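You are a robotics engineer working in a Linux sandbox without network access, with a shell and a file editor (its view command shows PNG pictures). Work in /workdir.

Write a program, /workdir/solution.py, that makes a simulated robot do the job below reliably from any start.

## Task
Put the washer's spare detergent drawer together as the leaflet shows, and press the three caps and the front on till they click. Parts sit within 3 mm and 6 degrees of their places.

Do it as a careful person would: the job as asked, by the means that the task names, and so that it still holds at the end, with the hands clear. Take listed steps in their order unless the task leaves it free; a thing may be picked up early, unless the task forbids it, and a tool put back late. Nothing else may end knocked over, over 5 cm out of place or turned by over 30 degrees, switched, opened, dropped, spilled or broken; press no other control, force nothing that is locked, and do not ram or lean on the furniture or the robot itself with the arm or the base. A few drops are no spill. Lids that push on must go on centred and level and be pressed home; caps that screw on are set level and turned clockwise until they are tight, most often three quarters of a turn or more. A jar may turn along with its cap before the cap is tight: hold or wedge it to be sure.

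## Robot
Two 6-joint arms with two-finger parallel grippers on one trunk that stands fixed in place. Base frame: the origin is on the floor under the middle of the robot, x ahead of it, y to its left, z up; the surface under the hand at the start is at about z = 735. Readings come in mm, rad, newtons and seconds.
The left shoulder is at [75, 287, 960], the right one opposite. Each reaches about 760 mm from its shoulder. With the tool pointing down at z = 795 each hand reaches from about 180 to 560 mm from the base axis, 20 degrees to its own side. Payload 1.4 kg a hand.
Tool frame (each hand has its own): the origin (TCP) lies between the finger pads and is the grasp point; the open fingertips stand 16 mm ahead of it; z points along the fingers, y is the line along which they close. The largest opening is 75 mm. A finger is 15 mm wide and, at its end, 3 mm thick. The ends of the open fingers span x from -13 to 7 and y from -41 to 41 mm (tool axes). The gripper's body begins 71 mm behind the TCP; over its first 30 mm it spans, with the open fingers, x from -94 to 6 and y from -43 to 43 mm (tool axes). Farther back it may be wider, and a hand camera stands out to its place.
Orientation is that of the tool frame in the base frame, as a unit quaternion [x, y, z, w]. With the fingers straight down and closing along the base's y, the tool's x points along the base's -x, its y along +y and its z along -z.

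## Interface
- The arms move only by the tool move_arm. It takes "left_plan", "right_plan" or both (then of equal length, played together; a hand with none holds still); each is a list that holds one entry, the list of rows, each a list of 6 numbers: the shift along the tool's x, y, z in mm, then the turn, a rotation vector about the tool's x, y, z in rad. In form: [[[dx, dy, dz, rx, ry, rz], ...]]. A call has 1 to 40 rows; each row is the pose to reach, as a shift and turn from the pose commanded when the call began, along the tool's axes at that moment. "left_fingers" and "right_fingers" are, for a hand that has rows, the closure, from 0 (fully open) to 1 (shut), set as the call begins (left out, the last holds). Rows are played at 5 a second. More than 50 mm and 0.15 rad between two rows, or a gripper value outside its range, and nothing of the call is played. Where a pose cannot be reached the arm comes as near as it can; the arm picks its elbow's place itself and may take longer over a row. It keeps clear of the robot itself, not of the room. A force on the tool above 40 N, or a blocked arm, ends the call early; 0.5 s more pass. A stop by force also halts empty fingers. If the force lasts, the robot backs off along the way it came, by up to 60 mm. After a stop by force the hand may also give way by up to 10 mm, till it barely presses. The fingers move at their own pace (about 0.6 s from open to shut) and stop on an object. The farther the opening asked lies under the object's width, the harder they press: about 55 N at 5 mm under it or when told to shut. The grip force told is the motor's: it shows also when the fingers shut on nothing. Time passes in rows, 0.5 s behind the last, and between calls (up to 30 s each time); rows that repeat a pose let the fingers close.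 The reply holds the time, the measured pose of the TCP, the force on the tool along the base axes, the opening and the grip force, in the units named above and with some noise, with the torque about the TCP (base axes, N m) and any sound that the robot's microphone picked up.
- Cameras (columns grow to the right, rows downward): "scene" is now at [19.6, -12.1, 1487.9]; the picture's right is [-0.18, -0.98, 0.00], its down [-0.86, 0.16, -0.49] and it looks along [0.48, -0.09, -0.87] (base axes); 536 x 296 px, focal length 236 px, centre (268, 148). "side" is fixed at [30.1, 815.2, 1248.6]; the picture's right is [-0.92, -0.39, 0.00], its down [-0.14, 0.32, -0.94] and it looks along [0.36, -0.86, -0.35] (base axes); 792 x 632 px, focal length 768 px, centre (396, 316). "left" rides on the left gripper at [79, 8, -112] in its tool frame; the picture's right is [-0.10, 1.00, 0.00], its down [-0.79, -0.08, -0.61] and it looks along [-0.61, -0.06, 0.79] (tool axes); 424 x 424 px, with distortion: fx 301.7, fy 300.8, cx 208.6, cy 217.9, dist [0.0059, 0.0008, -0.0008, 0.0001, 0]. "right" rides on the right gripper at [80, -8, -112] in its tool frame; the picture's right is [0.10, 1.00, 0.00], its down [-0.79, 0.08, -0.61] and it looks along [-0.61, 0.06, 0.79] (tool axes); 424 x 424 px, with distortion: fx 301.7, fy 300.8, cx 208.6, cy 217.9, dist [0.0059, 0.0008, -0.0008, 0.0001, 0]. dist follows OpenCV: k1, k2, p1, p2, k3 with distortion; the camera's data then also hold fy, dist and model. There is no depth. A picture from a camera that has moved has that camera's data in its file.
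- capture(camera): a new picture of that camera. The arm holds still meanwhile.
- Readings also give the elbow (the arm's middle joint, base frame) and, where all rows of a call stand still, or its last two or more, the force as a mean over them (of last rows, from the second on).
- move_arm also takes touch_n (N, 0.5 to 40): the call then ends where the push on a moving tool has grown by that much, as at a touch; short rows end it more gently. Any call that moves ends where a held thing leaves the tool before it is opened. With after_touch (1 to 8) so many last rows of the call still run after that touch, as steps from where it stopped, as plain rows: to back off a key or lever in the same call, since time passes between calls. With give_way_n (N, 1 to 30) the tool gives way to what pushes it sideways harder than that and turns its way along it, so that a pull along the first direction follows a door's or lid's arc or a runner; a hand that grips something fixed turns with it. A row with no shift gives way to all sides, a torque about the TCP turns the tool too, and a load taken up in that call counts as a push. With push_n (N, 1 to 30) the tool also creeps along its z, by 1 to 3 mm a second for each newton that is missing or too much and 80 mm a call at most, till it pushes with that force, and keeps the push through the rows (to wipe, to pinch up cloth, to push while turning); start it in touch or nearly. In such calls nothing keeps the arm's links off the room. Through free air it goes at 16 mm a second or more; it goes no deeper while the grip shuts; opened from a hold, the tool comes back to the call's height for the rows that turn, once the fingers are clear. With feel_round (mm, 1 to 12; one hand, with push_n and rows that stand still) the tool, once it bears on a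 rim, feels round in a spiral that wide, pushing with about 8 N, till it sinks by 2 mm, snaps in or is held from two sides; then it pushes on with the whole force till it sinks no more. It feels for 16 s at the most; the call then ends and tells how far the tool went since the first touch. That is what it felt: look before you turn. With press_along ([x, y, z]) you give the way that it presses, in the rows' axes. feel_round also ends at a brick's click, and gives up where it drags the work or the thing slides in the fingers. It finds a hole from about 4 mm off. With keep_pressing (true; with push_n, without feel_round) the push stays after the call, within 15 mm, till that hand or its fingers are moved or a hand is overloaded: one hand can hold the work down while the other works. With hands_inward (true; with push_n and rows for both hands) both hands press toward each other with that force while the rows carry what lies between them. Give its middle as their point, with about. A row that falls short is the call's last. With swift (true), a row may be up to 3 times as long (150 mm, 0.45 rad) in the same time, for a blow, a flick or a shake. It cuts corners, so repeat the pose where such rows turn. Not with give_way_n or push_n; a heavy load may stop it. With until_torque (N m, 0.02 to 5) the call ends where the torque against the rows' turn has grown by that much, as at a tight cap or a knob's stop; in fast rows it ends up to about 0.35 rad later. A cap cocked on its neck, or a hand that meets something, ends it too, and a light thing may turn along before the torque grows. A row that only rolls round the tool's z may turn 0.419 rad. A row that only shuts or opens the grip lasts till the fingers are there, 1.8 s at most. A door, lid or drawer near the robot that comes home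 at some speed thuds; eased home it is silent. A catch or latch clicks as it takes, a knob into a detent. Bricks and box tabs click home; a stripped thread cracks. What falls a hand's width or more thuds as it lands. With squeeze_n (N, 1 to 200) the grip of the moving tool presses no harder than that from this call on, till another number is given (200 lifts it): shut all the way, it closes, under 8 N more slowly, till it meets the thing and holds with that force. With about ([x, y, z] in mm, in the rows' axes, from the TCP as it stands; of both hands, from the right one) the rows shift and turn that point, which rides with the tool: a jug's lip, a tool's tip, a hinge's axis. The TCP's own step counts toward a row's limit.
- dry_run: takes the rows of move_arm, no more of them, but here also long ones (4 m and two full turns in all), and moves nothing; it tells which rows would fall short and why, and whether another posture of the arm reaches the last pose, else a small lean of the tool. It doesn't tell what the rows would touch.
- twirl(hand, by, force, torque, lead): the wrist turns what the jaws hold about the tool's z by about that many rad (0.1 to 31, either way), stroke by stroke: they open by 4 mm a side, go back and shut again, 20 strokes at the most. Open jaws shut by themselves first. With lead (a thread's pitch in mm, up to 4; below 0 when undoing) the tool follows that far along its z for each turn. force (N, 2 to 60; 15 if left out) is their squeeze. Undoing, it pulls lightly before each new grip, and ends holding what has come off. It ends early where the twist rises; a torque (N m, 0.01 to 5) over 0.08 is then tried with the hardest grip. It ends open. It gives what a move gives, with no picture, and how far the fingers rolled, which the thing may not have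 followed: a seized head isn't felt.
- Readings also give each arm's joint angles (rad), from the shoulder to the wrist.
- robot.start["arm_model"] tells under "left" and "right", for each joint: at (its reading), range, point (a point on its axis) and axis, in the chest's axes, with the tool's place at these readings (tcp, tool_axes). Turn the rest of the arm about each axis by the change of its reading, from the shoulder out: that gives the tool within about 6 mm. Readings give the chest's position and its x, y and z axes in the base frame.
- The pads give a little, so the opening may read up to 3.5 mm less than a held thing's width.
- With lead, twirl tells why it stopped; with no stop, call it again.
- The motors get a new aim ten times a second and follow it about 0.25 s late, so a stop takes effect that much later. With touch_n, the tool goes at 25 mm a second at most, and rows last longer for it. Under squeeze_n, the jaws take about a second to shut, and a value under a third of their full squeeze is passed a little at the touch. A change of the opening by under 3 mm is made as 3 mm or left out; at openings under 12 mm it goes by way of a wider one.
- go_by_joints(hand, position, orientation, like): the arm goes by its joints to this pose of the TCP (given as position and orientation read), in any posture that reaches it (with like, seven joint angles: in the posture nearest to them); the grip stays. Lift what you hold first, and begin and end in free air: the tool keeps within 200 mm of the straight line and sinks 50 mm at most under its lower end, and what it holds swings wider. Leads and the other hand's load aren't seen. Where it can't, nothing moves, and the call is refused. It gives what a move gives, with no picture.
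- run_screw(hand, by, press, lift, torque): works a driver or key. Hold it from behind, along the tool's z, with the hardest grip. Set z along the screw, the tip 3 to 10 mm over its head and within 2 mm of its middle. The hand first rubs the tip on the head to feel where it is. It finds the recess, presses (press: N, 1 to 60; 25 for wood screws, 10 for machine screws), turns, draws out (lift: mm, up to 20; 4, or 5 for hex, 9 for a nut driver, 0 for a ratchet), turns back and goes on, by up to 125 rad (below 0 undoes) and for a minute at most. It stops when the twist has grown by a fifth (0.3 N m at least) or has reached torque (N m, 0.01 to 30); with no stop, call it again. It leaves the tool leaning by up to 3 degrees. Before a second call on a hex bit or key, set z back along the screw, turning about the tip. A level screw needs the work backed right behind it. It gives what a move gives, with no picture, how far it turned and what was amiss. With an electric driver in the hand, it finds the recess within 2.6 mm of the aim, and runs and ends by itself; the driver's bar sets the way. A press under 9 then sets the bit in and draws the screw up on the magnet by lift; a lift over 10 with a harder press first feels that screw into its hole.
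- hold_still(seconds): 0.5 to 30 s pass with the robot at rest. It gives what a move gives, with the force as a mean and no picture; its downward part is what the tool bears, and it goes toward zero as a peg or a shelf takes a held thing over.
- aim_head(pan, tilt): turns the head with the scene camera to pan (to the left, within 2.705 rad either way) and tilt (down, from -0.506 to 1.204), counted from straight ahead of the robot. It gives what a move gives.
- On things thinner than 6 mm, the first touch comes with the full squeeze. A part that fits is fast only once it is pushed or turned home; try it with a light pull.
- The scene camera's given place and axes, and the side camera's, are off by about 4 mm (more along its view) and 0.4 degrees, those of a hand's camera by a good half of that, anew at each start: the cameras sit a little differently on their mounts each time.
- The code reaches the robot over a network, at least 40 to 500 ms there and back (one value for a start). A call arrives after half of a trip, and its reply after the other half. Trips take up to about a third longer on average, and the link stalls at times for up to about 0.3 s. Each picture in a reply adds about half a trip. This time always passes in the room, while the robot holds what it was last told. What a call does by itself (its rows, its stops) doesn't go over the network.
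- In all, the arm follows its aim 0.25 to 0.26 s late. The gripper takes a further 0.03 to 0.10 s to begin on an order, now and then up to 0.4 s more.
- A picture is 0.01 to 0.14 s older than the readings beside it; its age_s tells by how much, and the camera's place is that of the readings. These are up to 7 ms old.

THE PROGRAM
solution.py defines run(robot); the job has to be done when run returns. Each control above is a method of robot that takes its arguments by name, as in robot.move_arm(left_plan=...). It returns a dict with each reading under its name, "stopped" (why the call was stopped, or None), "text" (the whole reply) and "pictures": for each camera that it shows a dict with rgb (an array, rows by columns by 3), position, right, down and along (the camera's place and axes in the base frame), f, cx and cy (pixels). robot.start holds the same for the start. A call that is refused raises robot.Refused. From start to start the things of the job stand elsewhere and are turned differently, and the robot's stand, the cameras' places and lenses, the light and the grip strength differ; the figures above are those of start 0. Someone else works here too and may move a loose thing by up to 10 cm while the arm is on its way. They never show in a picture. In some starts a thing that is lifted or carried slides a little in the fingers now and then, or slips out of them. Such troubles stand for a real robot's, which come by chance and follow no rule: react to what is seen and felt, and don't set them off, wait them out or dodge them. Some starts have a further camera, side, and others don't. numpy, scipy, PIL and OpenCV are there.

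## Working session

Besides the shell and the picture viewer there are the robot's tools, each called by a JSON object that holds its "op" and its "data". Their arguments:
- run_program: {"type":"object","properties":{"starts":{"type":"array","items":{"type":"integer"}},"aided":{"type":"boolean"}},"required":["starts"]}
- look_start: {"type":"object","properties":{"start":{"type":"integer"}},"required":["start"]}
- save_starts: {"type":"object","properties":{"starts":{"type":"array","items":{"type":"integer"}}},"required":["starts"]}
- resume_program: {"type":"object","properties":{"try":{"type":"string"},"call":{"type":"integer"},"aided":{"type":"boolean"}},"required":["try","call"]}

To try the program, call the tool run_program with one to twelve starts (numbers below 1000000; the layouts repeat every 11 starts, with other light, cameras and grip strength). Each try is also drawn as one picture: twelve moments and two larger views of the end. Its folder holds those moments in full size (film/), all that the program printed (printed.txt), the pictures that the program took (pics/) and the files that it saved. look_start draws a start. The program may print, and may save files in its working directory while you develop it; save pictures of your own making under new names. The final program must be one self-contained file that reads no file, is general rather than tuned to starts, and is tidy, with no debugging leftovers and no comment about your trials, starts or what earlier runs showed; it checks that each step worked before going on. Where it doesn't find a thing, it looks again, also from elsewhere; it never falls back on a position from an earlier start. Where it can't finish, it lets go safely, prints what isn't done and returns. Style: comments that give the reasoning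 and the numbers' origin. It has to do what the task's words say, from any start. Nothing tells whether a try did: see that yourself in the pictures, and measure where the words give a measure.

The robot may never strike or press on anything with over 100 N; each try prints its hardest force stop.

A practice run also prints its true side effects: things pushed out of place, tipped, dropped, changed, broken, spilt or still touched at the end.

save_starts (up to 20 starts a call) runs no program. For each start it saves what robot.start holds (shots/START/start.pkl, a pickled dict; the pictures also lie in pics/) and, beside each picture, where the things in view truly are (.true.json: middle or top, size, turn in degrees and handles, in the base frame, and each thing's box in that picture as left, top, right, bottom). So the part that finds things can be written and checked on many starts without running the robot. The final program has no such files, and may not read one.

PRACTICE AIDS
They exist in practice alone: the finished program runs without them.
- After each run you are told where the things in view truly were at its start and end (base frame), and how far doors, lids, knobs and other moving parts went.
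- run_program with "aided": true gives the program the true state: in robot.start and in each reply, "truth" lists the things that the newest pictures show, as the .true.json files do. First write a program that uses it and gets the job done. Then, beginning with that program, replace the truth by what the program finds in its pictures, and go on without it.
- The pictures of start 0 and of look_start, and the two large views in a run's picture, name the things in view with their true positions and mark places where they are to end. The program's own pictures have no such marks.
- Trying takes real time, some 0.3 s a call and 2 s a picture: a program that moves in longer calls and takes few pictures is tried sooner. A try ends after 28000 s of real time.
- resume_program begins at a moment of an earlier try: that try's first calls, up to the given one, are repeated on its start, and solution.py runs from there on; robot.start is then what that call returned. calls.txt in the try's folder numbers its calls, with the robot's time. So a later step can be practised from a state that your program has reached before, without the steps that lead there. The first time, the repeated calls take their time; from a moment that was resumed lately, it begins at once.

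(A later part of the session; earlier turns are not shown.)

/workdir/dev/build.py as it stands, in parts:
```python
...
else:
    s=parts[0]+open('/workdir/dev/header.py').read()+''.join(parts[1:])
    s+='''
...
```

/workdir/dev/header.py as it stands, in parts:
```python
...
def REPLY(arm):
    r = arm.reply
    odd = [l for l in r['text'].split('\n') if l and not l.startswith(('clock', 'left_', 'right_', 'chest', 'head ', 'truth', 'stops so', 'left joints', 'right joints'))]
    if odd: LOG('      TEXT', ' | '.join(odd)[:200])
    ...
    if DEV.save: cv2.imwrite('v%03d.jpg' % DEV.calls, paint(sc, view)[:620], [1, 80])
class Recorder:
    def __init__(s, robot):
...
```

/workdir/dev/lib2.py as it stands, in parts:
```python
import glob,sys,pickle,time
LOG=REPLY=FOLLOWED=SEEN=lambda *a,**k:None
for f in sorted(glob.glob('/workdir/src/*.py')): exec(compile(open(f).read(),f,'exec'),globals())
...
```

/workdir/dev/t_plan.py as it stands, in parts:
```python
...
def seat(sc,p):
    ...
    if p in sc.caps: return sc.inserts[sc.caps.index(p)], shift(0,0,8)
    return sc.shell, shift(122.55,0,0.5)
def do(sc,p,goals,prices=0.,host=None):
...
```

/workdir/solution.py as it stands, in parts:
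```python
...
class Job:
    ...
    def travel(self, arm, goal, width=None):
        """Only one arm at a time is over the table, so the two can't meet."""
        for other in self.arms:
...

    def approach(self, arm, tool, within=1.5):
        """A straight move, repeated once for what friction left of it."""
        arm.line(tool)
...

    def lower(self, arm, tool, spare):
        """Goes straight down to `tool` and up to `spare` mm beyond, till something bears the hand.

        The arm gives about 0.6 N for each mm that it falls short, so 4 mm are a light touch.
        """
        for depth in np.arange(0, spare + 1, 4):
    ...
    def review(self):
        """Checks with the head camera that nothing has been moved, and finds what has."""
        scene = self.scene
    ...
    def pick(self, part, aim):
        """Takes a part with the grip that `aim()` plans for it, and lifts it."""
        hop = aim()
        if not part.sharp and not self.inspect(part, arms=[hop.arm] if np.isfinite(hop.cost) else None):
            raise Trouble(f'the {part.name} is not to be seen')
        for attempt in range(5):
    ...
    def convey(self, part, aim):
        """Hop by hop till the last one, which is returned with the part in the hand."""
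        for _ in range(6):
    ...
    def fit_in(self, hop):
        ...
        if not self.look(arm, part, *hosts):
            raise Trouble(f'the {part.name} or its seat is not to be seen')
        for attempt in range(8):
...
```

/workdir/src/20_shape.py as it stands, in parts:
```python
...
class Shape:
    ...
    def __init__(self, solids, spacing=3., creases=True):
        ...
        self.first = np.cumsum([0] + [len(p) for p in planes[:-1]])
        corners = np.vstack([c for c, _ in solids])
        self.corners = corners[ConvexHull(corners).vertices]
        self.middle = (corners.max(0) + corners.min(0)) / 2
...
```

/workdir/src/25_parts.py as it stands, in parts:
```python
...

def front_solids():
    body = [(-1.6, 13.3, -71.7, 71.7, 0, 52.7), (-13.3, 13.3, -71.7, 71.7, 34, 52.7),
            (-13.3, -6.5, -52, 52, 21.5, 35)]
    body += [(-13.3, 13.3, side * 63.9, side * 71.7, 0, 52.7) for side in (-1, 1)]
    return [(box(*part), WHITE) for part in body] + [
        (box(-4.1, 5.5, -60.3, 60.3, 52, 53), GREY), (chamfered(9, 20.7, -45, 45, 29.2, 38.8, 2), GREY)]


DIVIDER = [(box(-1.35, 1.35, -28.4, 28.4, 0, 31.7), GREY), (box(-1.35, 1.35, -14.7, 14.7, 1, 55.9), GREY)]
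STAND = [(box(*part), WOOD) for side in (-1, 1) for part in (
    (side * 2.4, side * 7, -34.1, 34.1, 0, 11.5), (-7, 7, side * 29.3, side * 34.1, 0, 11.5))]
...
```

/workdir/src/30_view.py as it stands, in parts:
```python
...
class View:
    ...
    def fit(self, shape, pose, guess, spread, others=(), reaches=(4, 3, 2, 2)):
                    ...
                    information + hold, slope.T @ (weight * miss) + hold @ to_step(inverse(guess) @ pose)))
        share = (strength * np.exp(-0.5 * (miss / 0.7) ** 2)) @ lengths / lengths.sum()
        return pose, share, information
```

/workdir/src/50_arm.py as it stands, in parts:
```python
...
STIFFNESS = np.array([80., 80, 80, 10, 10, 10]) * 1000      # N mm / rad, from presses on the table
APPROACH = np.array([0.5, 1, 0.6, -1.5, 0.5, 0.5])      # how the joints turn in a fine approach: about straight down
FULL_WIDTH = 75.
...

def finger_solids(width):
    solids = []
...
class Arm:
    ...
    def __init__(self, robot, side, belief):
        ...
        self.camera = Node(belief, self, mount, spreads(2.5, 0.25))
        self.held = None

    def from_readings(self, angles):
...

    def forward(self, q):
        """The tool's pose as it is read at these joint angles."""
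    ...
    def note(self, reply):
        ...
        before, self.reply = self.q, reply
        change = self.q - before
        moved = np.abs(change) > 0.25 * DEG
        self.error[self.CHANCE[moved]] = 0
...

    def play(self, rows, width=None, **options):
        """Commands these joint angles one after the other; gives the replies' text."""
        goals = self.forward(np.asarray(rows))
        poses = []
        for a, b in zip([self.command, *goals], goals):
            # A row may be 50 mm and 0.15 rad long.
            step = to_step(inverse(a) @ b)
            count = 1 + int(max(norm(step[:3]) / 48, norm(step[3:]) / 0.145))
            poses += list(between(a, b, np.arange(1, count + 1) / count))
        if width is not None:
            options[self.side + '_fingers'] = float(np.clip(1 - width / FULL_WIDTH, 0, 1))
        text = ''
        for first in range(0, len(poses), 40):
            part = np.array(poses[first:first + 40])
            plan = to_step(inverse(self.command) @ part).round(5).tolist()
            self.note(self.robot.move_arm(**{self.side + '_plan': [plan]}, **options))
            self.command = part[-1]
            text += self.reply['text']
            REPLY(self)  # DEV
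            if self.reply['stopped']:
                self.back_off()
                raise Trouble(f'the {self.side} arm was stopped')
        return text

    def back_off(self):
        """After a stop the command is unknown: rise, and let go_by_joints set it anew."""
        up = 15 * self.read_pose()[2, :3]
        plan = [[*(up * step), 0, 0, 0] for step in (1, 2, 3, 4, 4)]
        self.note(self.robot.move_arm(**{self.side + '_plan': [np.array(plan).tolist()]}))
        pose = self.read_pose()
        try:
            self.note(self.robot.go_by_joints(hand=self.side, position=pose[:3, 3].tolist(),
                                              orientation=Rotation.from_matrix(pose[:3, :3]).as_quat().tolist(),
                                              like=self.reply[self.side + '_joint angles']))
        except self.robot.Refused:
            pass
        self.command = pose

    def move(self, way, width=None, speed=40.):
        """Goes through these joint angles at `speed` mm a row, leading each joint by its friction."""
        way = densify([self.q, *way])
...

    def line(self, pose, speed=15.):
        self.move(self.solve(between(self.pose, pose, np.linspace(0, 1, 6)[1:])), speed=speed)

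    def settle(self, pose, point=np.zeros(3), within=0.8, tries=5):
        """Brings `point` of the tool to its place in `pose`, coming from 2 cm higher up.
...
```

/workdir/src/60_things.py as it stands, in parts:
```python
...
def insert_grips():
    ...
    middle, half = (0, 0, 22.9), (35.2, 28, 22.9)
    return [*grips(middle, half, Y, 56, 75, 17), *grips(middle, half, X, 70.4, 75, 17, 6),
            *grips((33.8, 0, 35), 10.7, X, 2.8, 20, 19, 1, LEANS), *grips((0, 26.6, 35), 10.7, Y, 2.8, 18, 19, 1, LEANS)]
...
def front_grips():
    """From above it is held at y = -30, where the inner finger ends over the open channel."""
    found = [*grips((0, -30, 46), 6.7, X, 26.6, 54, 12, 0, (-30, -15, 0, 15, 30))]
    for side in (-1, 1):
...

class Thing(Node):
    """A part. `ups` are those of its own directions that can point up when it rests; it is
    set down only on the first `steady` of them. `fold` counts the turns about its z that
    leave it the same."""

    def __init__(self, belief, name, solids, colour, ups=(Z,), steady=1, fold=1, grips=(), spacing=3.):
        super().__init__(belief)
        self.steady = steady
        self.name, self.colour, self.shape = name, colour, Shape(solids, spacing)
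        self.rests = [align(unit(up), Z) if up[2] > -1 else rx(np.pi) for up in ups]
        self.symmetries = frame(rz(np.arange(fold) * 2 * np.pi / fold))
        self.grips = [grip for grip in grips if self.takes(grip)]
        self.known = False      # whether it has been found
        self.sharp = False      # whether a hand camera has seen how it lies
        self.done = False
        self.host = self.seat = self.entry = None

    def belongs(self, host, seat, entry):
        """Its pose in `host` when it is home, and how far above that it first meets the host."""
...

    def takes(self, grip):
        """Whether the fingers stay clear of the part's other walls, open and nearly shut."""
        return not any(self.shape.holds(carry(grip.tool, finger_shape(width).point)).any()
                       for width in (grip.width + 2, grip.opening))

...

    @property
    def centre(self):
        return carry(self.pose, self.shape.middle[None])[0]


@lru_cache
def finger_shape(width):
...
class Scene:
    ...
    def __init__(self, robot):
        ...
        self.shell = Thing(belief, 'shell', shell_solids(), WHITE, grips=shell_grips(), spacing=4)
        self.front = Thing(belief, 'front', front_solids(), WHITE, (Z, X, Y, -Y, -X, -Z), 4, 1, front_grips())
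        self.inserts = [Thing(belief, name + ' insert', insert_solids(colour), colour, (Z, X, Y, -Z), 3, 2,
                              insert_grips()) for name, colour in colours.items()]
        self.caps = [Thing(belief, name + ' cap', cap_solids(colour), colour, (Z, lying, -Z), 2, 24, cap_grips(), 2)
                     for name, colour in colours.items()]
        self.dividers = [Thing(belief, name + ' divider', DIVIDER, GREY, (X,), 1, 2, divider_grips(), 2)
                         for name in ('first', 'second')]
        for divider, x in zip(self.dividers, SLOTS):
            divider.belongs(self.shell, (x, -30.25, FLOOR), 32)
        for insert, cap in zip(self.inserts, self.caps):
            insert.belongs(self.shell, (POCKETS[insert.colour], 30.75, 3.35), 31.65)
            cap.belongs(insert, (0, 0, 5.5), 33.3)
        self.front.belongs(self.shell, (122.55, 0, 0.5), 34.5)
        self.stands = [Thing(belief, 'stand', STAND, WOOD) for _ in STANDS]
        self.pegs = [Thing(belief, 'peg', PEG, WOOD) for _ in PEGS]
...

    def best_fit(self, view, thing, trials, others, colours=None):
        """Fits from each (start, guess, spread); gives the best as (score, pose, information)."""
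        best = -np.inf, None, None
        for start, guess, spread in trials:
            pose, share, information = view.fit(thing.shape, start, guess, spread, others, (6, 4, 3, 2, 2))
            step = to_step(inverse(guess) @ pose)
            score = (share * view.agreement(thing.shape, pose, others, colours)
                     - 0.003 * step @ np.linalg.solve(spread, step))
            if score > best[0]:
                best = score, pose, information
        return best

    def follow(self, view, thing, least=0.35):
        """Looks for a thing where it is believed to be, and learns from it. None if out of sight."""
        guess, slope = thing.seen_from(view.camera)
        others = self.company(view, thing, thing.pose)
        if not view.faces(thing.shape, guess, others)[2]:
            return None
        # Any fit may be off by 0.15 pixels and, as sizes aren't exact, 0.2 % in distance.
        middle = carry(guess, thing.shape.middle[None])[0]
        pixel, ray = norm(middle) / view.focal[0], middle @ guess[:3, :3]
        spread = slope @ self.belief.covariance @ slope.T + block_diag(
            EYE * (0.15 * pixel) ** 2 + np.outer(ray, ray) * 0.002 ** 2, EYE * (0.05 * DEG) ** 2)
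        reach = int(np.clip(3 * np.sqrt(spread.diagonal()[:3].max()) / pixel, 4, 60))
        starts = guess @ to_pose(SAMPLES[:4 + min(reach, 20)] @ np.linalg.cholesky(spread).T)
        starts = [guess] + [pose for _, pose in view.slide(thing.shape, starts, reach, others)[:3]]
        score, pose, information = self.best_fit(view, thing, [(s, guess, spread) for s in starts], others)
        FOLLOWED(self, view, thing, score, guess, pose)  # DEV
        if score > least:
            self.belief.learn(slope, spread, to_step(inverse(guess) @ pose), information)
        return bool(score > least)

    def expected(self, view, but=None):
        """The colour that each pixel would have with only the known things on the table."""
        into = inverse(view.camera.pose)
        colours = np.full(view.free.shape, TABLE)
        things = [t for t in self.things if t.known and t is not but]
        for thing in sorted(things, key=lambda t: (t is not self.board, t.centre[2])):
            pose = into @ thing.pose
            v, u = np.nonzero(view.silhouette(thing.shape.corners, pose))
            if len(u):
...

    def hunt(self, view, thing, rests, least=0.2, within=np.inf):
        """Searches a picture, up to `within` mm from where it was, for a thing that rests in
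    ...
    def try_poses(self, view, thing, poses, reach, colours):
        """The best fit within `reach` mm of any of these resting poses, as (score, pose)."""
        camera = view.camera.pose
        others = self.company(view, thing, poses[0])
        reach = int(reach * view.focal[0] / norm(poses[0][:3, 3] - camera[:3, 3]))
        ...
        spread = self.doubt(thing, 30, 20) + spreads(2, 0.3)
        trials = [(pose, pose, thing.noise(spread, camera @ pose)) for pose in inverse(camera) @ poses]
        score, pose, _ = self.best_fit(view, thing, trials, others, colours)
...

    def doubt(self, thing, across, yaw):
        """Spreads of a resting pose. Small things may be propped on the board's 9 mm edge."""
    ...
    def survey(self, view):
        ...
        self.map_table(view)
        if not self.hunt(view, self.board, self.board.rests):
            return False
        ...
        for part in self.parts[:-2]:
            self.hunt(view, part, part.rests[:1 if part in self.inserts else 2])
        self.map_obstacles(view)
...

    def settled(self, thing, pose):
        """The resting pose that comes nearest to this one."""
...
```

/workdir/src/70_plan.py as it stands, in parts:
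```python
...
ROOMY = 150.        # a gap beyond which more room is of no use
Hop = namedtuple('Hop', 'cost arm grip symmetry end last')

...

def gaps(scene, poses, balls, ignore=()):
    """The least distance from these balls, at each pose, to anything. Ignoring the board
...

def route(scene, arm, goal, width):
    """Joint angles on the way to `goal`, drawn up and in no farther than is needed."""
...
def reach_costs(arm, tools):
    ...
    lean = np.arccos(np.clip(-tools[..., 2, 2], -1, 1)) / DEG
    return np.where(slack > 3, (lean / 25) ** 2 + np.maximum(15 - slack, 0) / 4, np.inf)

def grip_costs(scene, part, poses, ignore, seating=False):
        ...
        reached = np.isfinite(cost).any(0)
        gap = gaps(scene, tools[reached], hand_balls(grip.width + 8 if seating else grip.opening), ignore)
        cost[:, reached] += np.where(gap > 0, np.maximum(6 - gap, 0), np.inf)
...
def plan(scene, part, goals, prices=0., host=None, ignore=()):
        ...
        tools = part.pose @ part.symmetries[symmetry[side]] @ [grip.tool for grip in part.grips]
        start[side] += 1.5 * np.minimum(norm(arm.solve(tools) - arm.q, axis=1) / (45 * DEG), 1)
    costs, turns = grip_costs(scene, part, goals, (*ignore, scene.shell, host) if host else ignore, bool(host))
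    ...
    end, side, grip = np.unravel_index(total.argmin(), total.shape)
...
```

```bash
cd /workdir; export OMP_NUM_THREADS=1; df -h /workdir | tail -1; du -sh runs; python3 - <<'E'
import sys; sys.path.insert(0,'/workdir/dev')
from rec import *
import collections
acc=collections.defaultdict(list)
for tag in ('9:4','9:6','10:8'):
    for n,a,r in records(tag):
        if n=='move_arm':
            s='left' if 'left_plan' in a else 'right'
            acc[(round(r[s+'_width']) if r[s+'_gripper_force']>10 else -1)].append(r[s+'_wrist_force'][2])
for k,v in sorted(acc.items()): print(k,len(v),np.percentile(v,[25,50,75]))
R=records('9:4'); print([ (k,v) for k,v in R[18][2].items() if k not in('pictures','truth')]); print(R[328][2].keys())
E
grep -E "offset|went|stuck" runs/009_start4/printed.txt | head -40 | cut -c1-80
```

```text
/dev/vda        252G  2.2G   79G   3% /
661M	runs
-1 467 [-0.4   0.2   1.05]
0 29 [-0.4  0.3  1.3]
2 62 [-0.5  -0.1   0.38]
3 11 [-3.  -1.8  1.4]
23 75 [-0.2   0.4   1.85]
26 2 [2.15 2.5  2.85]
27 80 [-1.   -0.55  0.12]
42 7 [-0.65 -0.2   0.8 ]
53 16 [-1.15 -0.15  1.65]
55 88 [-0.62 -0.1   0.9 ]
56 11 [0.7 1.7 3.6]
[('stopped', None), ('text', 'taken'), ('taken', '')]
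dict_keys(['stopped', 'text', 'clock', 'left_position', 'left_orientation', 'left_wrist_force', 'left_moment', 'left_width', 'left_gripper_force', 'left_joint angles', 'left_elbow', 'right_position', 'right_orientation', 'right_wrist_force', 'right_moment', 'right_width', 'right_gripper_force', 'right_joint angles', 'right_elbow', "right joints allow a turn about the tool's z of", 'chest position', 'chest axes', 'head pan, tilt', 'heard', 'truth', 'pictures'])
 51  119    offset [-0.15 -0.2   3.46 -0.08  0.08  0.01]
 52  122    went [-1.23  0.53 -2.18  0.02  0.23  0.01]
 53  122    stuck [-1.18  0.47 -1.45 -0.23  0.2   0.03]
 59  138    offset [ 0.06 -2.07  4.16 -0.02 -0.13 -0.28]
 65  154    offset [ 0.59 -0.82  5.01 -0.17 -0.39 -0.24]
 68  161    offset [-0.07  1.54  2.28  0.99  0.06 -0.06]
 70  165    offset [ 0.2  -0.52  3.81 -0.65 -0.12  0.24]
 71  167    went [ 0.1  -0.48 -8.7  -0.74 -0.24  0.24]
 95  214    offset [-1.4  -1.23  3.43 -0.46  0.05 -0.16]
 97  218    offset [ 0.1   0.22  3.73 -0.1  -0.05 -0.14]
 98  220    went [-0.33  0.57 -8.65 -0.09 -0.04 -0.14]
124  274    offset [-0.41 -0.79  3.08 -0.21 -0.18 -0.15]
128  284    offset [ 0.39 -0.38  3.58 -0.33 -0.03  0.24]
129  287    went [ 0.62  0.91 -1.98 -0.14  0.03  0.21]
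130  287    stuck [ 1.22  0.48 -1.06 -0.29 -0.97  0.36]
134  297    offset [ 2.29 -2.46  2.45  0.08 -0.36  0.3 ]
140  313    offset [-1.28 -0.14  2.78  0.13 -0.01 -0.16]
142  317    offset [-0.53  0.13  3.54 -0.31  0.03  0.06]
144  320    offset [-0.18 -0.38  3.97  0.05  0.06  0.09]
145  323    went [-0.48  0.36 -5.83  0.1   0.02 -0.03]
171  382    offset [-0.57 -0.84  3.48  0.23  0.27 -0.06]
173  386    offset [ 0.25 -0.66  3.5   0.01 -0.05  0.05]
176  393    offset [ 0.28 -0.94  2.66 -0.09  0.13 -0.05]
182  409    offset [ 0.94 -0.51  3.76 -0.02 -0.17  0.04]
183  412    went [ 2.85  0.73 -0.71  0.32 -0.54 -0.03]
184  412    stuck [ 3.1   0.6  -0.97  0.28 -0.68  0.02]
186  416    offset [ 0.4   0.45  3.43  0.01  0.13 -0.09]
187  418    went [-0.97 -0.9  -6.53 -0.13  0.27 -0.03]
231  510    offset [-0.63 -1.74  3.22 -0.17 -0.07 -0.17]
235  521    offset [-0.6  -0.68  3.1  -0.03 -0.09  0.02]
238  528    offset [-0.46 -0.27  3.04 -0.06  0.07 -0.02]
239  530    went [-1.63  0.26 -1.7   0.09  0.38 -0.03]
240  530    stuck [-1.81  0.74 -0.97  0.11  1.22 -0.01]
244  540    offset [-0.48  0.67  2.37  0.12  0.08 -0.19]
246  544    offset [-0.35 -0.64  2.81 -0.18  0.36  0.08]
248  548    offset [-0.29  0.11  3.45  0.14 -0.16 -0.25]
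249  550    went [-0.22  0.58 -6.    0.34 -0.13 -0.25]
276  614    offset [-0.34 -2.36  5.96  0.22  0.17 -0.11]
305  685    offset [0.84 0.08 2.51 0.07 0.29 0.09]
307  689    offset [ 0.13  0.17  3.11  0.07 -0.2   0.01]
```

```bash
cd /workdir; python3 - <<'E'
import re
def sub(f,a,b,n=1):
    s=open(f).read(); assert s.count(a)>=1,(f,a); open(f,'w').write(s.replace(a,b) if n==0 else s.replace(a,b,n))
def cut(f,a,b,new):
    s=open(f).read(); i=s.index(a); j=s.index(b,i) if b else len(s); open(f,'w').write(s[:i]+new+s[j:])

f='src/25_parts.py'
cut(f,'def front_solids','DIVIDER =','''def front_solids():
    """A plate with a bridge, a tongue that hangs from it and two cheeks; a stripe and the handle."""
    body = [(-3.8, 13.3, -71.8, 71.8, 0, 52.7), (-13.3, 13.3, -71.8, 71.8, 33, 52.7),
            (-13.3, -9.3, -52.4, 52.4, 19.5, 35)]
    body += [(-13.3, 13.3, side * 64.2, side * 71.8, 0, 52.7) for side in (-1, 1)]
    return [(box(*part), WHITE) for part in body] + [
        (box(-4.1, 5.5, -60.3, 60.3, 52, 53), GREY), (chamfered(9, 20.7, -45, 45, 29.2, 38.8, 2), GREY)]


''')
f='src/20_shape.py'
sub(f,"        corners = np.vstack([c for c, _ in solids])\n","        self.boxes = [((c.max(0) + c.min(0)) / 2, np.ptp(c, axis=0) / 2) for c, _ in solids]\n        corners = np.vstack([c for c, _ in solids])\n")

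f='src/30_view.py'
sub(f,"""        share = (strength * np.exp(-0.5 * (miss / 0.7) ** 2)) @ lengths / lengths.sum()
""","""        # A long thing's short ends alone tell how far along it lies, so rare directions count more.
        lengths = lengths / np.sqrt((normals @ normals.T) ** 4 @ lengths)
        share = (strength * np.exp(-0.5 * (miss / 0.7) ** 2)) @ lengths / lengths.sum()
""")

f='src/50_arm.py'
cut(f,"    def play(self","    def line(self",'''    def play(self, rows, width=None, **options):
        """Commands these joint angles one after the other."""
        goals = self.forward(np.asarray(rows))
        poses = []
        for a, b in zip([self.command, *goals], goals):
            # A row may be 50 mm and 0.15 rad long.
            step = to_step(inverse(a) @ b)
            count = 1 + int(max(norm(step[:3]) / 48, norm(step[3:]) / 0.145))
            poses += list(between(a, b, np.arange(1, count + 1) / count))
        if width is not None:
            options[self.side + '_fingers'] = float(np.clip(1 - width / FULL_WIDTH, 0, 1))
        for first in range(0, len(poses), 40):
            part = np.array(poses[first:first + 40])
            plan = to_step(inverse(self.command) @ part).round(5).tolist()
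            self.note(self.robot.move_arm(**{self.side + '_plan': [plan]}, **options))
            self.command = part[-1]
            REPLY(self)  # DEV
            if self.reply['stopped'] or 'out of reach' in self.reply['text']:
                reason = self.reply['stopped'] or 'out of reach'
                self.reset_command()
                raise Trouble(f'the {self.side} arm halted: {reason}')
            if self.held and not self.holding:
                raise Trouble(f'the {self.held.name} slipped out of the fingers')

    def reset_command(self):
        """After a halt the command is unknown; going by joints to the present pose sets it anew."""
        self.command = self.read_pose()
        try:
            self.note(self.robot.go_by_joints(
                hand=self.side, position=self.command[:3, 3].tolist(), like=self.reply[self.side + '_joint angles'],
                orientation=Rotation.from_matrix(self.command[:3, :3]).as_quat().tolist()))
        except self.robot.Refused:
            pass

    def bend(self, q, force, point):
        """What to add to the joints' commands for a downward force at this point of the tool."""
        heights = carry(self.forward(q[..., None, :] + 1e-5 * np.eye(7, 6)), point[None])[..., 0, 2]
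        return force * (heights[..., 6:] - heights[..., :6]) / 1e-5 / STIFFNESS

    def carrying(self, q):
        """Commands that keep the joints at these angles under the held thing's weight."""
        if not self.held:
            return q
        return q - self.bend(q, self.held.weight, carry(self.held.local, self.held.shape.middle[None])[0])

    def move(self, way, width=None, speed=40.):
        """Goes through these joint angles at `speed` mm a row, leading each joint by its friction."""
        way = densify([self.q, *way])
        poses = self.forward(way)
        steps = to_step(inverse(poses[:-1]) @ poses[1:])
        # 0.003 rad of turn count as one mm of way.
        length = np.cumsum(np.r_[0, np.maximum(norm(steps[:, :3], axis=1), norm(steps[:, 3:], axis=1) / 0.003)])
        count = 2 + int(length[-1] / speed)
        share = np.convolve(np.ones(count) / count, (0.3, 0.4, 0.2, 0.1)).cumsum()      # eased in and out
        rows = np.transpose([np.interp(share * length[-1], length, joint) for joint in way.T])
        lead = friction(rows) * np.clip(np.diff(rows, axis=0, prepend=way[:1]) / (0.05 * DEG), -1, 1)
        lead[-3:] = lead[-4]
        rows = self.carrying(rows)
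        self.play([*(rows + lead), rows[-1] + lead[-1], rows[-1]], width)

''')
cut(f,"    def settle(self",None,'''    def settle(self, pose, point, within, tries=3):
        """Brings `point` of the tool to its place in `pose`, coming from 2 cm higher up.

        Friction leaves a joint anywhere within a degree of its command, but the same slow
        approach repeats to about 0.5 mm, so it is repeated with what it lacked added.
        """
        for attempt in range(tries):
            goal = self.carrying(self.solve(pose))
            lead = friction(goal) * np.sign(APPROACH) + self.trim
            back = np.outer(0.6 ** np.arange(8), -2.4 * DEG * APPROACH)
            first = goal + back[0] - friction(goal) * np.sign(APPROACH)
            self.aim = goal + lead
            self.play([(self.q + first) / 2, first, first, *(goal + back[1:] + lead), self.aim, self.aim])
            lacking = self.solve(pose) - self.q
            self.trim = np.clip(self.trim + 0.6 * np.clip(lacking, -DEG, DEG), -2 * DEG, 2 * DEG)
            miss = carry(self.pose, point[None])[0] - carry(pose, point[None])[0]
            LOG('   settle', miss.round(2), (lacking / DEG).round(2), (self.trim / DEG).round(2))  # DEV
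            if np.abs(miss * (1, 1, 0.3)).max() < within and np.abs(lacking).max() < 0.6 * DEG:
                break

    def descend(self, depth):
        """Goes on from a fine approach, straight down, with the command that served there."""
        line = frame(place=np.outer((0, 0.2, 0.4, 0.6, 0.8, 1, 1), -Z * depth)) @ self.pose
        goals = self.solve(line)
        self.play(self.aim + goals[1:] - goals[0])

    def relax(self, width=None, **options):
        """Takes the command back to where the arm is, and sets the fingers."""
        self.play([self.q] * (2 if width is None else 7), width, **options)

    def press(self, start, way, strongest):
        """From a touch at `start`, presses the fingertips straight down till something snaps.

        The wrist is soft, so each joint is commanded ahead by the bend that the force gives it.
        The force grows by 2.5 N only while nothing yields, lest the arm shoot forward like a
        spring; once the tips have gone all the `way`, 8 N more are enough.
        """
        force, depth, tips = 4., 0., Z * FINGER[0, 0]
        while force <= strongest and not self.snapped:
            q = self.solve(shift(z=-depth - 2) @ start)
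            self.play([q + self.bend(q, force - 1, tips), q + self.bend(q, force, tips)])
            before, depth = depth, max(depth, start[2, 3] - self.pose[2, 3])
            LOG('   press', force, (to_step(inverse(start) @ self.pose) / spreads(1, 1)).round(1), self.reply[self.side + '_wrist_force'], self.snapped)  # DEV
            if depth > way:
                strongest = min(strongest, force + 8)
            if depth < before + 1:
                force += 2.5
            if depth > min(way, 30) + 8:
                break
        q = self.solve(shift(z=-depth) @ start)
        self.play([q + self.bend(q, share * force, tips) for share in (0.6, 0.3, 0.1, 0)])
''')
sub(f,"        self.held = None\n","        self.aim = None                 # the command that ended the last fine approach\n        self.held, self.held_width = None, 0.\n        self.snapped = False            # whether a snap was heard since this was last cleared\n")
sub(f,"    def forward(self, q):",'''    @property
    def holding(self):
        """Empty fingers shut to 0; the thinnest part keeps them over 2 mm apart."""
        return self.width > max(1.2, self.held_width - 4)

    def forward(self, q):''')
sub(f,"        change = self.q - before\n","        self.snapped |= any(sound in str(reply.get('heard')) for sound in ('snap', 'click'))\n        change = self.q - before\n")

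f='src/60_things.py'
sub(f,"*grips(middle, half, Y, 56, 75, 17), *grips(middle, half, X, 70.4, 75, 17, 6)","*grips(middle, half, Y, 56, 75, 16), *grips(middle, half, X, 70.4, 75, 16, 6)")
sub(f,"6.7, X, 26.6, 54, 12, 0,","6.7, X, 26.6, 54, 10, 0,")
sub(f,"""        return not any(self.shape.holds(carry(grip.tool, finger_shape(width).point)).any()
                       for width in (grip.width + 2, grip.opening))""","""        return not any(self.shape.holds(carry(grip.tool @ shift(x, 0, z), finger_shape(width).point)).any()
                       for width in (grip.width + 2, grip.opening) for x, z in ((0, 0), (-2, 2), (2, 2)))""")
sub(f,"self.steady = steady\n","self.steady = steady\n        self.weight = 0.        # N\n")
sub(f,"        self.known = False      # whether it has been found","        self.failures = np.zeros(len(self.grips))\n        self.known = False      # whether it has been found")
sub(f,"        self.done = False\n","        self.snaps = False      # whether it has yet to snap in\n        self.done = False\n")
sub(f,"self.host = self.seat = self.entry = None","self.host = self.seat = self.entry = self.crown = None")
cut(f,"    def belongs","    def takes",'''    def belongs(self, host, seat, entry, crown, snaps=False):
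        """Its place in `host` when it is home, how far above that it first meets the host,
        and the spot on it that is pressed."""
        self.host, self.seat, self.entry = host, shift(*seat), entry
        self.crown, self.snaps = np.array(crown, float), snaps

    def offset(self):
        """How far it is from home (mm) and how far it is turned from it (degrees)."""
        poses = inverse(self.seat) @ self.seen_from(self.host)[0] @ self.symmetries
        return min(to_step(poses), key=lambda step: norm(step[3:])) / spreads(1, 1)

    @property
    def entered(self):
        """Whether it is on its way into its seat, so that pressing will bring it home."""
        offset = self.offset()
        return self.known and norm(offset[:2]) < 3.5 and -4 < offset[2] < self.entry - 3 and norm(offset[3:5]) < 8

''')
sub(f,"(x, -30.25, FLOOR), 32)","(x, -30.25, FLOOR), 32, (0, 0, 55.9))")
sub(f,"30.75, 3.35), 31.65)","30.75, 3.35), 31.65, (0, 0, 38.8))")
sub(f,"cap.belongs(insert, (0, 0, 5.5), 33.3)","cap.belongs(insert, (0, 0, 18), 20.8, (0, 0, 41.8), True)")
sub(f,"        self.front.belongs(self.shell, (122.55, 0, 0.5), 34.5)\n","        # The 4 mm slot between the front's plate and tongue is 7 mm behind its middle.\n        self.front.belongs(self.shell, (125.5, 0, 2), 13.5, (-7.5, 0, 52.7), True)\n        self.shell.weight, self.front.weight = 2.6, 0.9\n")
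cut(f,"    def best_fit","    def expected",'''    def best_fit(self, view, thing, trials, others, colours=None):
        """Fits from each (start, guess, spread); gives the best as (score, pose, information)."""
        best = -np.inf, None, None
        for start, guess, spread in trials:
            pose, share, information = view.fit(thing.shape, start, guess, spread, others, (6, 4, 3, 2, 2))
            step = to_step(inverse(guess) @ pose)
            score = (share * view.agreement(thing.shape, pose, others, colours)
                     - 0.003 * step @ np.linalg.solve(spread, step))
            if score > best[0]:
                best = score, pose, information
        return best

    def fit_near(self, view, thing, guess, spread, others):
        """The best fit among the poses that this forecast allows."""
        pixel = norm(guess[:3, 3]) / view.focal[0]
        reach = int(np.clip(3 * np.sqrt(spread.diagonal()[:3].max()) / pixel, 4, 60))
        starts = guess @ to_pose(SAMPLES[:4 + min(reach, 20)] @ np.linalg.cholesky(spread).T)
        starts = [guess] + [pose for _, pose in view.slide(thing.shape, starts, reach, others)[:3]]
        return self.best_fit(view, thing, [(start, guess, spread) for start in starts], others)

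    def follow(self, view, thing, least=0.35):
        """Looks for a thing where it is believed to be, and learns from it. None if out of sight."""
        guess, slope = thing.seen_from(view.camera)
        others = self.company(view, thing, thing.pose)
        if not view.faces(thing.shape, guess, others)[2]:
            return None
        # Any fit may be off by 0.15 pixels and, as sizes aren't exact, 0.2 % in distance.
        middle = carry(guess, thing.shape.middle[None])[0]
        pixel, ray = norm(middle) / view.focal[0], middle @ guess[:3, :3]
        spread = slope @ self.belief.covariance @ slope.T + block_diag(
            EYE * (0.15 * pixel) ** 2 + np.outer(ray, ray) * 0.002 ** 2, EYE * (0.05 * DEG) ** 2)
        score, pose, information = self.fit_near(view, thing, guess, spread, others)
        FOLLOWED(self, view, thing, score, guess, pose)  # DEV
        # It may have slid in the fingers or been nudged; that is believed if it fits clearly better.
        held = isinstance(thing.parent, Arm)
        if view.camera is not self.head and (held or score < 0.55):
            astray = spreads((5, 0.5, 5), (1, 10, 1)) if held else self.doubt(thing, 6, 5)
            wider = spread + thing.noise(astray)
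            fit = self.fit_near(view, thing, guess, wider, others)
            if fit[0] > max(least, score + 0.05):
                thing.loosen(astray)
                spread, (score, pose, information) = wider, fit
                LOG('      ASTRAY'); FOLLOWED(self, view, thing, score, guess, pose)  # DEV
        if score > least:
            self.belief.learn(slope, spread, to_step(inverse(guess) @ pose), information)
        return bool(score > least)

''')
cut(f,"    def hunt","    def doubt",'''    def hunt(self, view, thing, ways, least=0.2, within=np.inf):
        """Searches a picture for a thing, up to `within` mm from where it was. `ways` lists
        how it may lie, the likeliest first, as (rests, height over the table or board)."""
        colours = view.colours * (1 - 0.8 * np.moveaxis(ALIKE[self.expected(view, thing)], -1, 0))
        size = np.sqrt(np.prod(np.sort(thing.shape.half)[1:]))
        yaws = np.arange(-120, -59, 4) if thing is self.board else np.arange(0, 360, 15 if size < 80 else 7.5)
        best = least, None
        for rests, lift in ways:
            # Seen from above, the thing is a patch of its colour and size that nothing else explains.
            height = self.level(*PLAN.T) + lift + thing.shape.half.min()
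            patch = self.from_above(view, colours[thing.colour], height) * (self.top > 0)
            patch = blur(patch, 0.6 * size / CELL) - blur(patch, 1.5 * size / CELL)
            patch.flat[norm(PLAN - thing.centre[:2], axis=1) > within] = 0
            for _ in range(4 if len(rests) < 10 else 2):
                if patch.max() < 0.01 or best[0] > 0.55:
                    break
                x, y = PLAN[patch.argmax()]
                patch.flat[norm(PLAN - (x, y), axis=1) < 1.3 * size] = 0
                poses = [thing.resting(rest, x, y, self.level(x, y) + lift, yaw * DEG) for rest in rests
                         for yaw in yaws if abs(rest[2, 2]) < 0.9 or yaw < 360 / len(thing.symmetries)]
                found = self.try_poses(view, thing, poses, rests, lift, 0.7 * size + 12, colours)
                # An odd way of lying has to fit clearly better than a likelier one.
                if found[0] > best[0] + 0.03 * (best[1] is not None):
                    best = *found, len(rests) > 10
        LOG('      hunt', thing.name, round(best[0], 2), best[1] is not None, best[2:])  # DEV
        if best[1] is None:
            return False
        _, pose, tumbled = best
        thing.put(None, pose if tumbled else self.settled(thing, pose),
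                  spreads(8, 12) if tumbled else self.doubt(thing, 8, 5))
        thing.known, thing.sharp = True, view.camera is not self.head
        self.follow(view, thing, 0.)
        return True

    def try_poses(self, view, thing, poses, rests, lift, reach, colours):
        """The best fit within `reach` mm of any of these resting poses, as (score, pose)."""
        camera = view.camera.pose
        others = self.company(view, thing, poses[0])
        reach = int(reach * view.focal[0] / norm(poses[0][:3, 3] - camera[:3, 3]))
        # Sliding ignores perspective, so the best poses are set down anew and slid again.
        for keep in 8, 6, 4:
            found = view.slide(thing.shape, inverse(camera) @ poses, reach, others, colours)
            poses = [self.settled(thing, camera @ pose, rests, lift) for _, pose in found[:keep + len(rests) // 3]]
            poses, reach = np.reshape(poses, (-1, 4, 4)), reach // 2 + 2
        spread = self.doubt(thing, 30, 20) + (spreads(6, 10) if len(rests) > 10 else spreads(2, 0.3))
        trials = [(pose, pose, thing.noise(spread, camera @ pose, None)) for pose in inverse(camera) @ poses]
        score, pose, _ = self.best_fit(view, thing, trials, others, colours)
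        if pose is None:
            return 0., None
        # A piece of a shirt or of the leaflet has more of its colour all round it.
        outside = cv2.distanceTransform(1 - view.silhouette(thing.shape.corners, pose), cv2.DIST_L2, 3)
        return score * (1 - colours[thing.colour][(outside > 2) & (outside < 7)].mean()), camera @ pose

''')
sub(f,"thing.noise(spread, camera @ pose, None)","thing.noise(spread, camera @ pose)")
sub(f,"self.hunt(view, self.board, self.board.rests)","self.hunt(view, self.board, self.board.ways[:1])")
sub(f,"self.hunt(view, part, part.rests[:1 if part in self.inserts else 2])","self.hunt(view, part, part.ways[:1])")
cut(f,"    def settled","\n\nCELL",'''    def settled(self, thing, pose, rests=None, lift=0.):
        """The resting pose that comes nearest to this one."""
        pose = pose @ thing.symmetries
        rest, pose = max(itertools.product(thing.rests if rests is None else rests, pose),
                         key=lambda pair: pair[0][2] @ pair[1][2, :3] - 1e-6 * norm(pair[1] - pose[0]))
        x, y, _ = carry(pose, thing.shape.middle[None])[0]
        level = TABLE_TOP if thing is self.board else self.level(x, y) + lift
        spin = pose[:3, :3] @ rest.T
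        return thing.resting(rest, x, y, level, np.arctan2(spin[1, 0] - spin[0, 1], spin[0, 0] + spin[1, 1]))
''')
sub(f,"""    \"\"\"A part. `ups` are those of its own directions that can point up when it rests; it is
    set down only on the first `steady` of them. `fold` counts the turns about its z that
    leave it the same.\"\"\"""","""    \"\"\"A part. `ups` are those of its own directions that can point up when it rests: it is
    laid out on one of the first `usual` and set down on one of the first `steady` of them.
    `fold` counts the turns about its z that leave it the same.\"\"\"""")
sub(f,"ups=(Z,), steady=1, fold=1,","ups=(Z,), usual=1, steady=1, fold=1,")
sub(f,"        self.rests = [align(unit(up), Z) if up[2] > -1 else rx(np.pi) for up in ups]\n","""        self.rests = [upward(up) for up in ups]
        # A part that has fallen may lean on anything, as high up as the shell's rim.
        tumbles = [upward(unit(up)) for up in np.transpose(grid(*[(-1., 0, 1)] * 3))
                   if up.any() and (fold == 1 or tuple(up[:2]) >= (0, 0)) and (fold < 3 or up[1] == 0)]
        self.ways = [(self.rests[:usual], 0), (self.rests[usual:], 0), (tumbles, 0), (tumbles, 18), (tumbles, 35)]
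""")
sub(f,"class Thing(Node):","def upward(direction):\n    return align(direction, Z) if direction[2] > -1 else rx(np.pi)\n\n\nclass Thing(Node):")
sub(f,"(Z, X, Y, -Y, -X, -Z), 4, 1,","(Z, X, Y, -Y, -X, -Z), 2, 4, 1,")
sub(f,"(Z, X, Y, -Z), 3, 2,","(Z, X, Y, -Z), 1, 3, 2,")
sub(f,"(Z, lying, -Z), 2, 24,","(Z, lying, -Z), 2, 2, 24,")
sub(f,"GREY, (X,), 1, 2,","GREY, (X,), 1, 1, 2,")
# tumbling is flagged by the way's number, not by its length
sub(f,"        for rests, lift in ways:\n","        for rests, lift, tumbled in ways:\n")
sub(f,"range(4 if len(rests) < 10 else 2)","range(2 if tumbled else 4)")
sub(f,"self.try_poses(view, thing, poses, rests, lift, 0.7","self.try_poses(view, thing, poses, (rests, lift, tumbled), 0.7")
sub(f,"best = *found, len(rests) > 10","best = *found, tumbled")
sub(f,"poses, rests, lift, reach, colours):","poses, way, reach, colours):")
sub(f,"        camera = view.camera.pose\n        others","        camera, (rests, lift, tumbled) = view.camera.pose, way\n        others")
sub(f,"if len(rests) > 10 else spreads(2","if tumbled else spreads(2")
sub(f,"found[:keep + len(rests) // 3]","found[:keep * (1 + tumbled)]")
sub(f,"        self.ways = [(self.rests[:usual], 0), (self.rests[usual:], 0), (tumbles, 0), (tumbles, 18), (tumbles, 35)]\n","        self.ways = [(rests, 0, False) for rests in (self.rests[:usual], self.rests[usual:]) if rests]\n        self.ways += [(tumbles, lift, True) for lift in (0, 18, 35) if name != 'shell']\n")
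sub(f,"as (rests, height over the table or board).","as (rests, height over the table, whether it leans).")

f='src/70_plan.py'
sub(f,"last')","last')")
cut(f,"def gaps","def route",'''def box_distance(points, half):
    beyond = np.abs(points) - half
    return norm(np.maximum(beyond, 0), axis=-1) + np.minimum(beyond.max(-1), 0)


def gaps(scene, poses, balls, ignore=(), hollow=False):
    """The least distance from these balls, at each pose, to anything. Ignoring the board
    ignores the table as well. Things count as solid boxes unless `hollow` is set."""
    things = [(inverse(t.pose), t.shape) for t in scene.things if t.known and t not in ignore]
    span = norm(balls[:, :3], axis=1).max() + ROOMY
    found = [np.zeros(0)]
    for first in range(0, len(poses), 500):
        some = poses[first:first + 500]
        points = carry(some, balls[:, :3])
        x, z = points[..., 0], points[..., 2]
        # Laundry lies up to 11 cm high and the leaflet stands 30 cm high behind the board. The
        # plate that carries the arms ends at x = 135, z = 895; the robot keeps 3 cm off it.
        gap = np.hypot(lookup(scene.room, points), np.maximum(z - np.where(x > 650, 1050, 845), 0))
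        gap = np.minimum(gap, np.hypot(np.maximum(x - 135, 0), np.maximum(z - 895, 0)) - 30)
        if scene.board not in ignore:
            gap = np.minimum(gap, z - TABLE_TOP)
        for into, shape in things:
            near = norm(carry(into, some[:, :3, 3]) - shape.middle, axis=1) < span + norm(shape.half)
            local = carry(into, points[near])
            distance = box_distance(local - shape.middle, shape.half)
            if hollow:
                close = distance - balls[:, 3] < 6
                distance[close] = np.min([box_distance(local[close] - middle, half) for middle, half in shape.boxes], 0)
            gap[near] = np.minimum(gap[near], distance)
        found.append(np.minimum((gap - balls[:, 3]).min(1), ROOMY))
    return np.concatenate(found)


''')
sub(f,"    return np.where(slack > 3, (lean","    # Farther than 20 cm over to the other side, the forearm nears the other arm's base.\n    own_side = tools[..., 1, 3] * np.sign(arm.base[1]) > -200\n    return np.where((slack > 3) & own_side, (lean")
sub(f,"hand_balls(grip.width + 8 if seating else grip.opening), ignore)","hand_balls(grip.width + 8 if seating else grip.opening), ignore, len(poses) == 1)")
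sub(f,"        start[side] += 1.5 *","        start[side] += 6 * part.failures + 1.5 *")
sub(f,"'cost arm grip symmetry end last'","'cost arm grip number symmetry end last'")
sub(f,"part.grips[grip], part.symmetries[symm","part.grips[grip], grip, part.symmetries[symm")
E
cat > src/80_job.py <<'E'


# ----------------------------------------------------------------- the job

SQUEEZE = 35        # N; keeps a part straight when its edge meets a rim, and spares thin plastic
STRONGEST = 38      # N; push fits need up to 25, the joints' friction takes the rest
SLIGHT = spreads((0.5, 0.05, 0.5), (0.1, 1, 0.1))       # how a held part creeps between two looks


class Job:
    def __init__(self, robot):
        self.scene = Scene(robot)
        self.arms = self.scene.arms
        self.origin = None      # where the held part was taken from

    # Moving about

    def park(self, arm):
        if np.abs(arm.q - arm.parking).max() > 5 * DEG:
            arm.move(route(self.scene, arm, arm.parking, arm.width))

    def travel(self, arm, goal, width=None):
        """Only one arm at a time is over the table, so the two can't meet."""
        for other in self.arms:
            if other is not arm:
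                self.park(other)
        arm.move(route(self.scene, arm, goal, max(width or 0, arm.width)), width)

    def approach(self, arm, tool, within=1.5):
        """A straight move, repeated once for what friction left of it."""
        arm.line(tool)
        if norm(arm.pose[:3, 3] - tool[:3, 3]) > within:
            arm.line(tool)
        LOG('   approach', (to_step(inverse(tool) @ arm.pose) / spreads(1, 1)).round(1))  # DEV

    def lower(self, arm, tool, spare=0):
        """Goes straight down to `tool` and up to `spare` mm beyond, till something bears the hand.

        The arm gives about 0.6 N for each mm that it falls short, so 4 mm are a light touch.
        """
        for depth in np.arange(0, spare + 1, 4):
            goal = shift(z=-depth) @ tool
            arm.line(goal, 8)
            LOG('   lower', depth, round(arm.pose[2, 3] - goal[2, 3], 1))  # DEV
            if arm.pose[2, 3] - goal[2, 3] > 3.5:
                break

    # Looking

    def look(self, arm, *things):
        """Takes a picture and finds these things in it; `sharp` then tells which were found."""
        scene, view = self.scene, self.scene.photograph(arm)
        SNAP(scene, arm, things)  # DEV
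        for thing in dict.fromkeys(things):
            if thing is arm.held:
                thing.loosen(SLIGHT)
            # The head camera can't tell how a small thing lies, so that is searched for anew.
            sure = thing.known and (thing.sharp or thing.parent or thing is scene.shell)
            seen = sure and scene.follow(view, thing)
            if seen is not None and not seen and thing.parent is None:
                seen = self.search(view, thing)
            thing.sharp = bool(seen)
        SEEN(scene, view)  # DEV
        return things[-1].sharp

    def search(self, view, part):
        """Seeks a part up to 13 cm from where it was; one lost over its seat may have fallen in."""
        if not part.known and part.host and part.host.done and norm(part.offset()[:2]) < 30:
            lost = part.pose
            part.put(part.host, part.seat @ shift(z=part.entry / 2), spreads((1.5, 1.5, part.entry / 2), 4))
            part.known = self.scene.follow(view, part, 0.5)
            if part.known:
                return True
            part.put(None, lost, spreads(30, 30))
        return self.scene.hunt(view, part, part.ways, 0.35, 130)

    def inspect(self, *things, arms=None, distance=110, tries=3):
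        """Looks at things from above, and again from other sides if the last one doesn't show."""
        tried = []
        for _ in range(tries):
            ways = [(cost + norm(q - arm.q) / 2 + 10 * sum(norm(q - old) < 1 for old in tried), arm, q)
                    for cost, arm, q in vantages(self.scene, things[-1].centre, distance + things[-1].shape.half[2])
                    if arm in (arms or self.arms)]
            if not ways:
                break
            _, arm, q = min(ways, key=lambda way: way[0])
            tried.append(q)
            self.travel(arm, q, FULL_WIDTH)
            if self.look(arm, *things):
                return True
        return False

    def review(self):
        """Checks with the head camera that nothing has been moved, and finds what has."""
        scene = self.scene
        for arm in self.arms:
            self.park(arm)
        view = scene.overview()
        for part in scene.parts:
            if part.parent is None and not (part.known and scene.follow(view, part, 0.2) is not False):
                part.sharp = False
                part.known = scene.hunt(view, part, part.ways[:2], 0.25) or part.known
        scene.map_obstacles(view)
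        SEEN(scene, view)  # DEV

    def find(self, part):
        """Makes sure where a part is: from near its last place, then over the whole table."""
        near = [self.scene.shell] * bool(norm(part.centre[:2] - self.scene.site) < 200)
        if self.inspect(*near, part):
            return
        part.attach(None)
        part.known = False
        self.review()
        if not self.inspect(*near, part):
            raise Trouble(f'the {part.name} is not to be seen')

    def begin(self):
        scene = self.scene
        for arm in self.arms:
            arm.move([HIGH + (arm.q[0], 0, 0, 0, 0, 0)], FULL_WIDTH)
            scene.calibrate(arm)
            arm.move([arm.parking])
        view = scene.overview()
        scene.survey(view)
        SEEN(scene, view)  # DEV
        for arm in self.arms:
            self.inspect(scene.shell, arms=[arm], distance=150)

    # Picking and placing

    def pick(self, part, aim):
        """Takes a part with the grip that `aim()` plans for it, and lifts it."""
        if not part.sharp:
            hop = aim()
            if not (np.isfinite(hop.cost) and self.inspect(part, arms=[hop.arm], tries=1)):
                self.find(part)
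        for attempt in range(6):
            hop = aim()
            if not np.isfinite(hop.cost):
                raise Blocked(part)
            arm, grip = hop.arm, hop.grip
            hover = part.pose @ hop.symmetry @ grip.tool @ shift(z=-HOVER)
            LOG('  hop', part.name, arm.side, round(hop.cost, 1), grip.width, 'lean', round(np.arccos(-hover[2, 2]) / DEG), 'last', hop.last, hop.end[:3, 3].round())  # DEV
            if attempt and norm(to_step(inverse(hover) @ arm.pose) / spreads(20, 12)) < 1:
                arm.move([arm.solve(hover @ shift(z=HOVER - 26))], grip.opening, 15)
                before = part.centre
                if self.look(arm, part) and norm(part.centre - before) < 6:
                    break
            else:
                self.travel(arm, arm.solve(hover), grip.opening)
                self.look(arm, part)
            if not part.sharp:
                self.find(part)
        else:
            raise Trouble(f'the {part.name} doesn\'t keep still')
        part.attach(part.parent, hop.symmetry)
        self.origin = part.pose
        self.approach(arm, part.pose @ grip.tool)
        arm.relax(0, squeeze_n=SQUEEZE)
        LOG('   gripped', arm.width, grip.width)  # DEV
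        arm.held_width = grip.width
        if not arm.holding or arm.width > grip.width + 2:
            part.failures[hop.number] += 1
            part.sharp = False
            self.withdraw(arm, grip.opening)
            raise Trouble(f'the {part.name} isn\'t rightly between the fingers')
        # The fingers centre the part and square it up; it keeps its place between them.
        part.attach(arm)
        offset = to_step(part.local @ grip.tool) * (1, 0, 1, 0, 1, 0)
        part.put(arm, to_pose(offset) @ inverse(grip.tool), spreads((1.2, 0.3, 1.2), (1, 2, 1)))
        arm.held = part
        arm.line(shift(z=HOVER) @ arm.pose)
        if not self.look(arm, part):
            part.failures[hop.number] += 1
            raise Trouble(f'the {part.name} doesn\'t lie in the fingers as it should')
        return hop

    def withdraw(self, arm, width):
        arm.relax(min(width, FULL_WIDTH))
        arm.line(arm.pose @ shift(z=-HOVER))

    def release(self, arm, width, parent=None):
        part, arm.held = arm.held, None
        part.attach(parent)
        self.withdraw(arm, width)

    def set_down(self, arm, pose):
        part = arm.held
        self.travel(arm, arm.solve(shift(z=HOVER) @ pose @ inverse(part.local)))
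        self.look(arm, part)
        arm.line(shift(z=10) @ pose @ inverse(part.local))
        self.look(arm, part)
        self.lower(arm, shift(z=-2) @ pose @ inverse(part.local), 16)
        LOG('   set down', (to_step(inverse(pose) @ part.pose) / spreads(1, 1)).round(1))  # DEV
        self.release(arm, arm.width + 20)
        part.put(None, self.scene.settled(part, part.pose), spreads((3, 3, 0.4), (0.3, 0.3, 3)))
        self.look(arm, part)

    def convey(self, part, aim):
        """Hop by hop till the last one, which is returned with the part in the hand."""
        for _ in range(6):
            hop = self.pick(part, aim)
            if hop.last:
                return hop
            self.set_down(hop.arm, hop.end)
        raise Trouble(f'the {part.name} won\'t come nearer')

    def set_aside(self, part):
        scene = self.scene
        rests = [max(part.rests[:part.steady], key=lambda rest: rest[2] @ part.pose[2, :3])]
        hop = self.convey(part, lambda: plan(scene, part, spare_places(scene, part, rests)))
        self.set_down(hop.arm, hop.end)

    def make_way(self, part):
        """Moves the nearest loose part that keeps the fingers from this one."""
        scene = self.scene
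        loose = [p for p in scene.parts if p.parent is None and p.known and not p.done and p is not part]
        for other in sorted(loose, key=lambda p: norm(p.centre - part.centre)):
            if np.isfinite(grip_costs(scene, part, part.pose[None], (part, other))[0]).any():
                return self.set_aside(other)

    def bring_shell(self):
        scene = self.scene
        sites, prices, crowds = shell_sites(scene)
        scene.site = sites[0][:2, 3]
        for part in crowds[0]:
            self.set_aside(part)
        free = [set(crowd) <= set(crowds[0]) for crowd in crowds]
        hop = self.convey(scene.shell, lambda: plan(scene, scene.shell, sites[free], prices[free] - prices[0]))
        self.set_down(hop.arm, hop.end)
        scene.site = scene.shell.pose[:2, 3]
        scene.shell.done = scene.shell.sharp

    # Fitting

    def seat_plan(self, part):
        return plan(self.scene, part, (part.host.pose @ part.seat)[None], host=part.host)

    def seat_tool(self, part, x, z):
        """The tool's pose that holds a part this far outward from its seat and above it."""
        return part.host.pose @ part.seat @ shift(x, 0, z) @ inverse(part.local)

    def watch(self, arm):
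        """Looks at the held part and at its seat, if need be again from 8 cm higher."""
        part = arm.held
        for _ in range(2):
            if self.look(arm, self.scene.shell, part.host, part) and part.host.sharp:
                return
            arm.line(shift(z=80) @ arm.pose)
        raise Trouble(f'the {part.name} or its seat is not to be seen')

    def thread(self, arm, x, entry, play):
        """Lowers the held part past a rim that it meets at height `entry`; tries till it goes in."""
        part = arm.held
        for _ in range(14):
            if norm(self.seat_tool(part, x, entry)[:3, 3] - arm.pose[:3, 3]) > 35:
                self.travel(arm, arm.solve(self.seat_tool(part, x, entry + 22)))
                self.watch(arm)
            arm.settle(self.seat_tool(part, x, entry + 3), part.local[:3, 3], 0.8 * play)
            self.watch(arm)
            offset = part.offset() - (x, 0, entry, 0, 0, 0)
            LOG('   offset', offset.round(2))  # DEV
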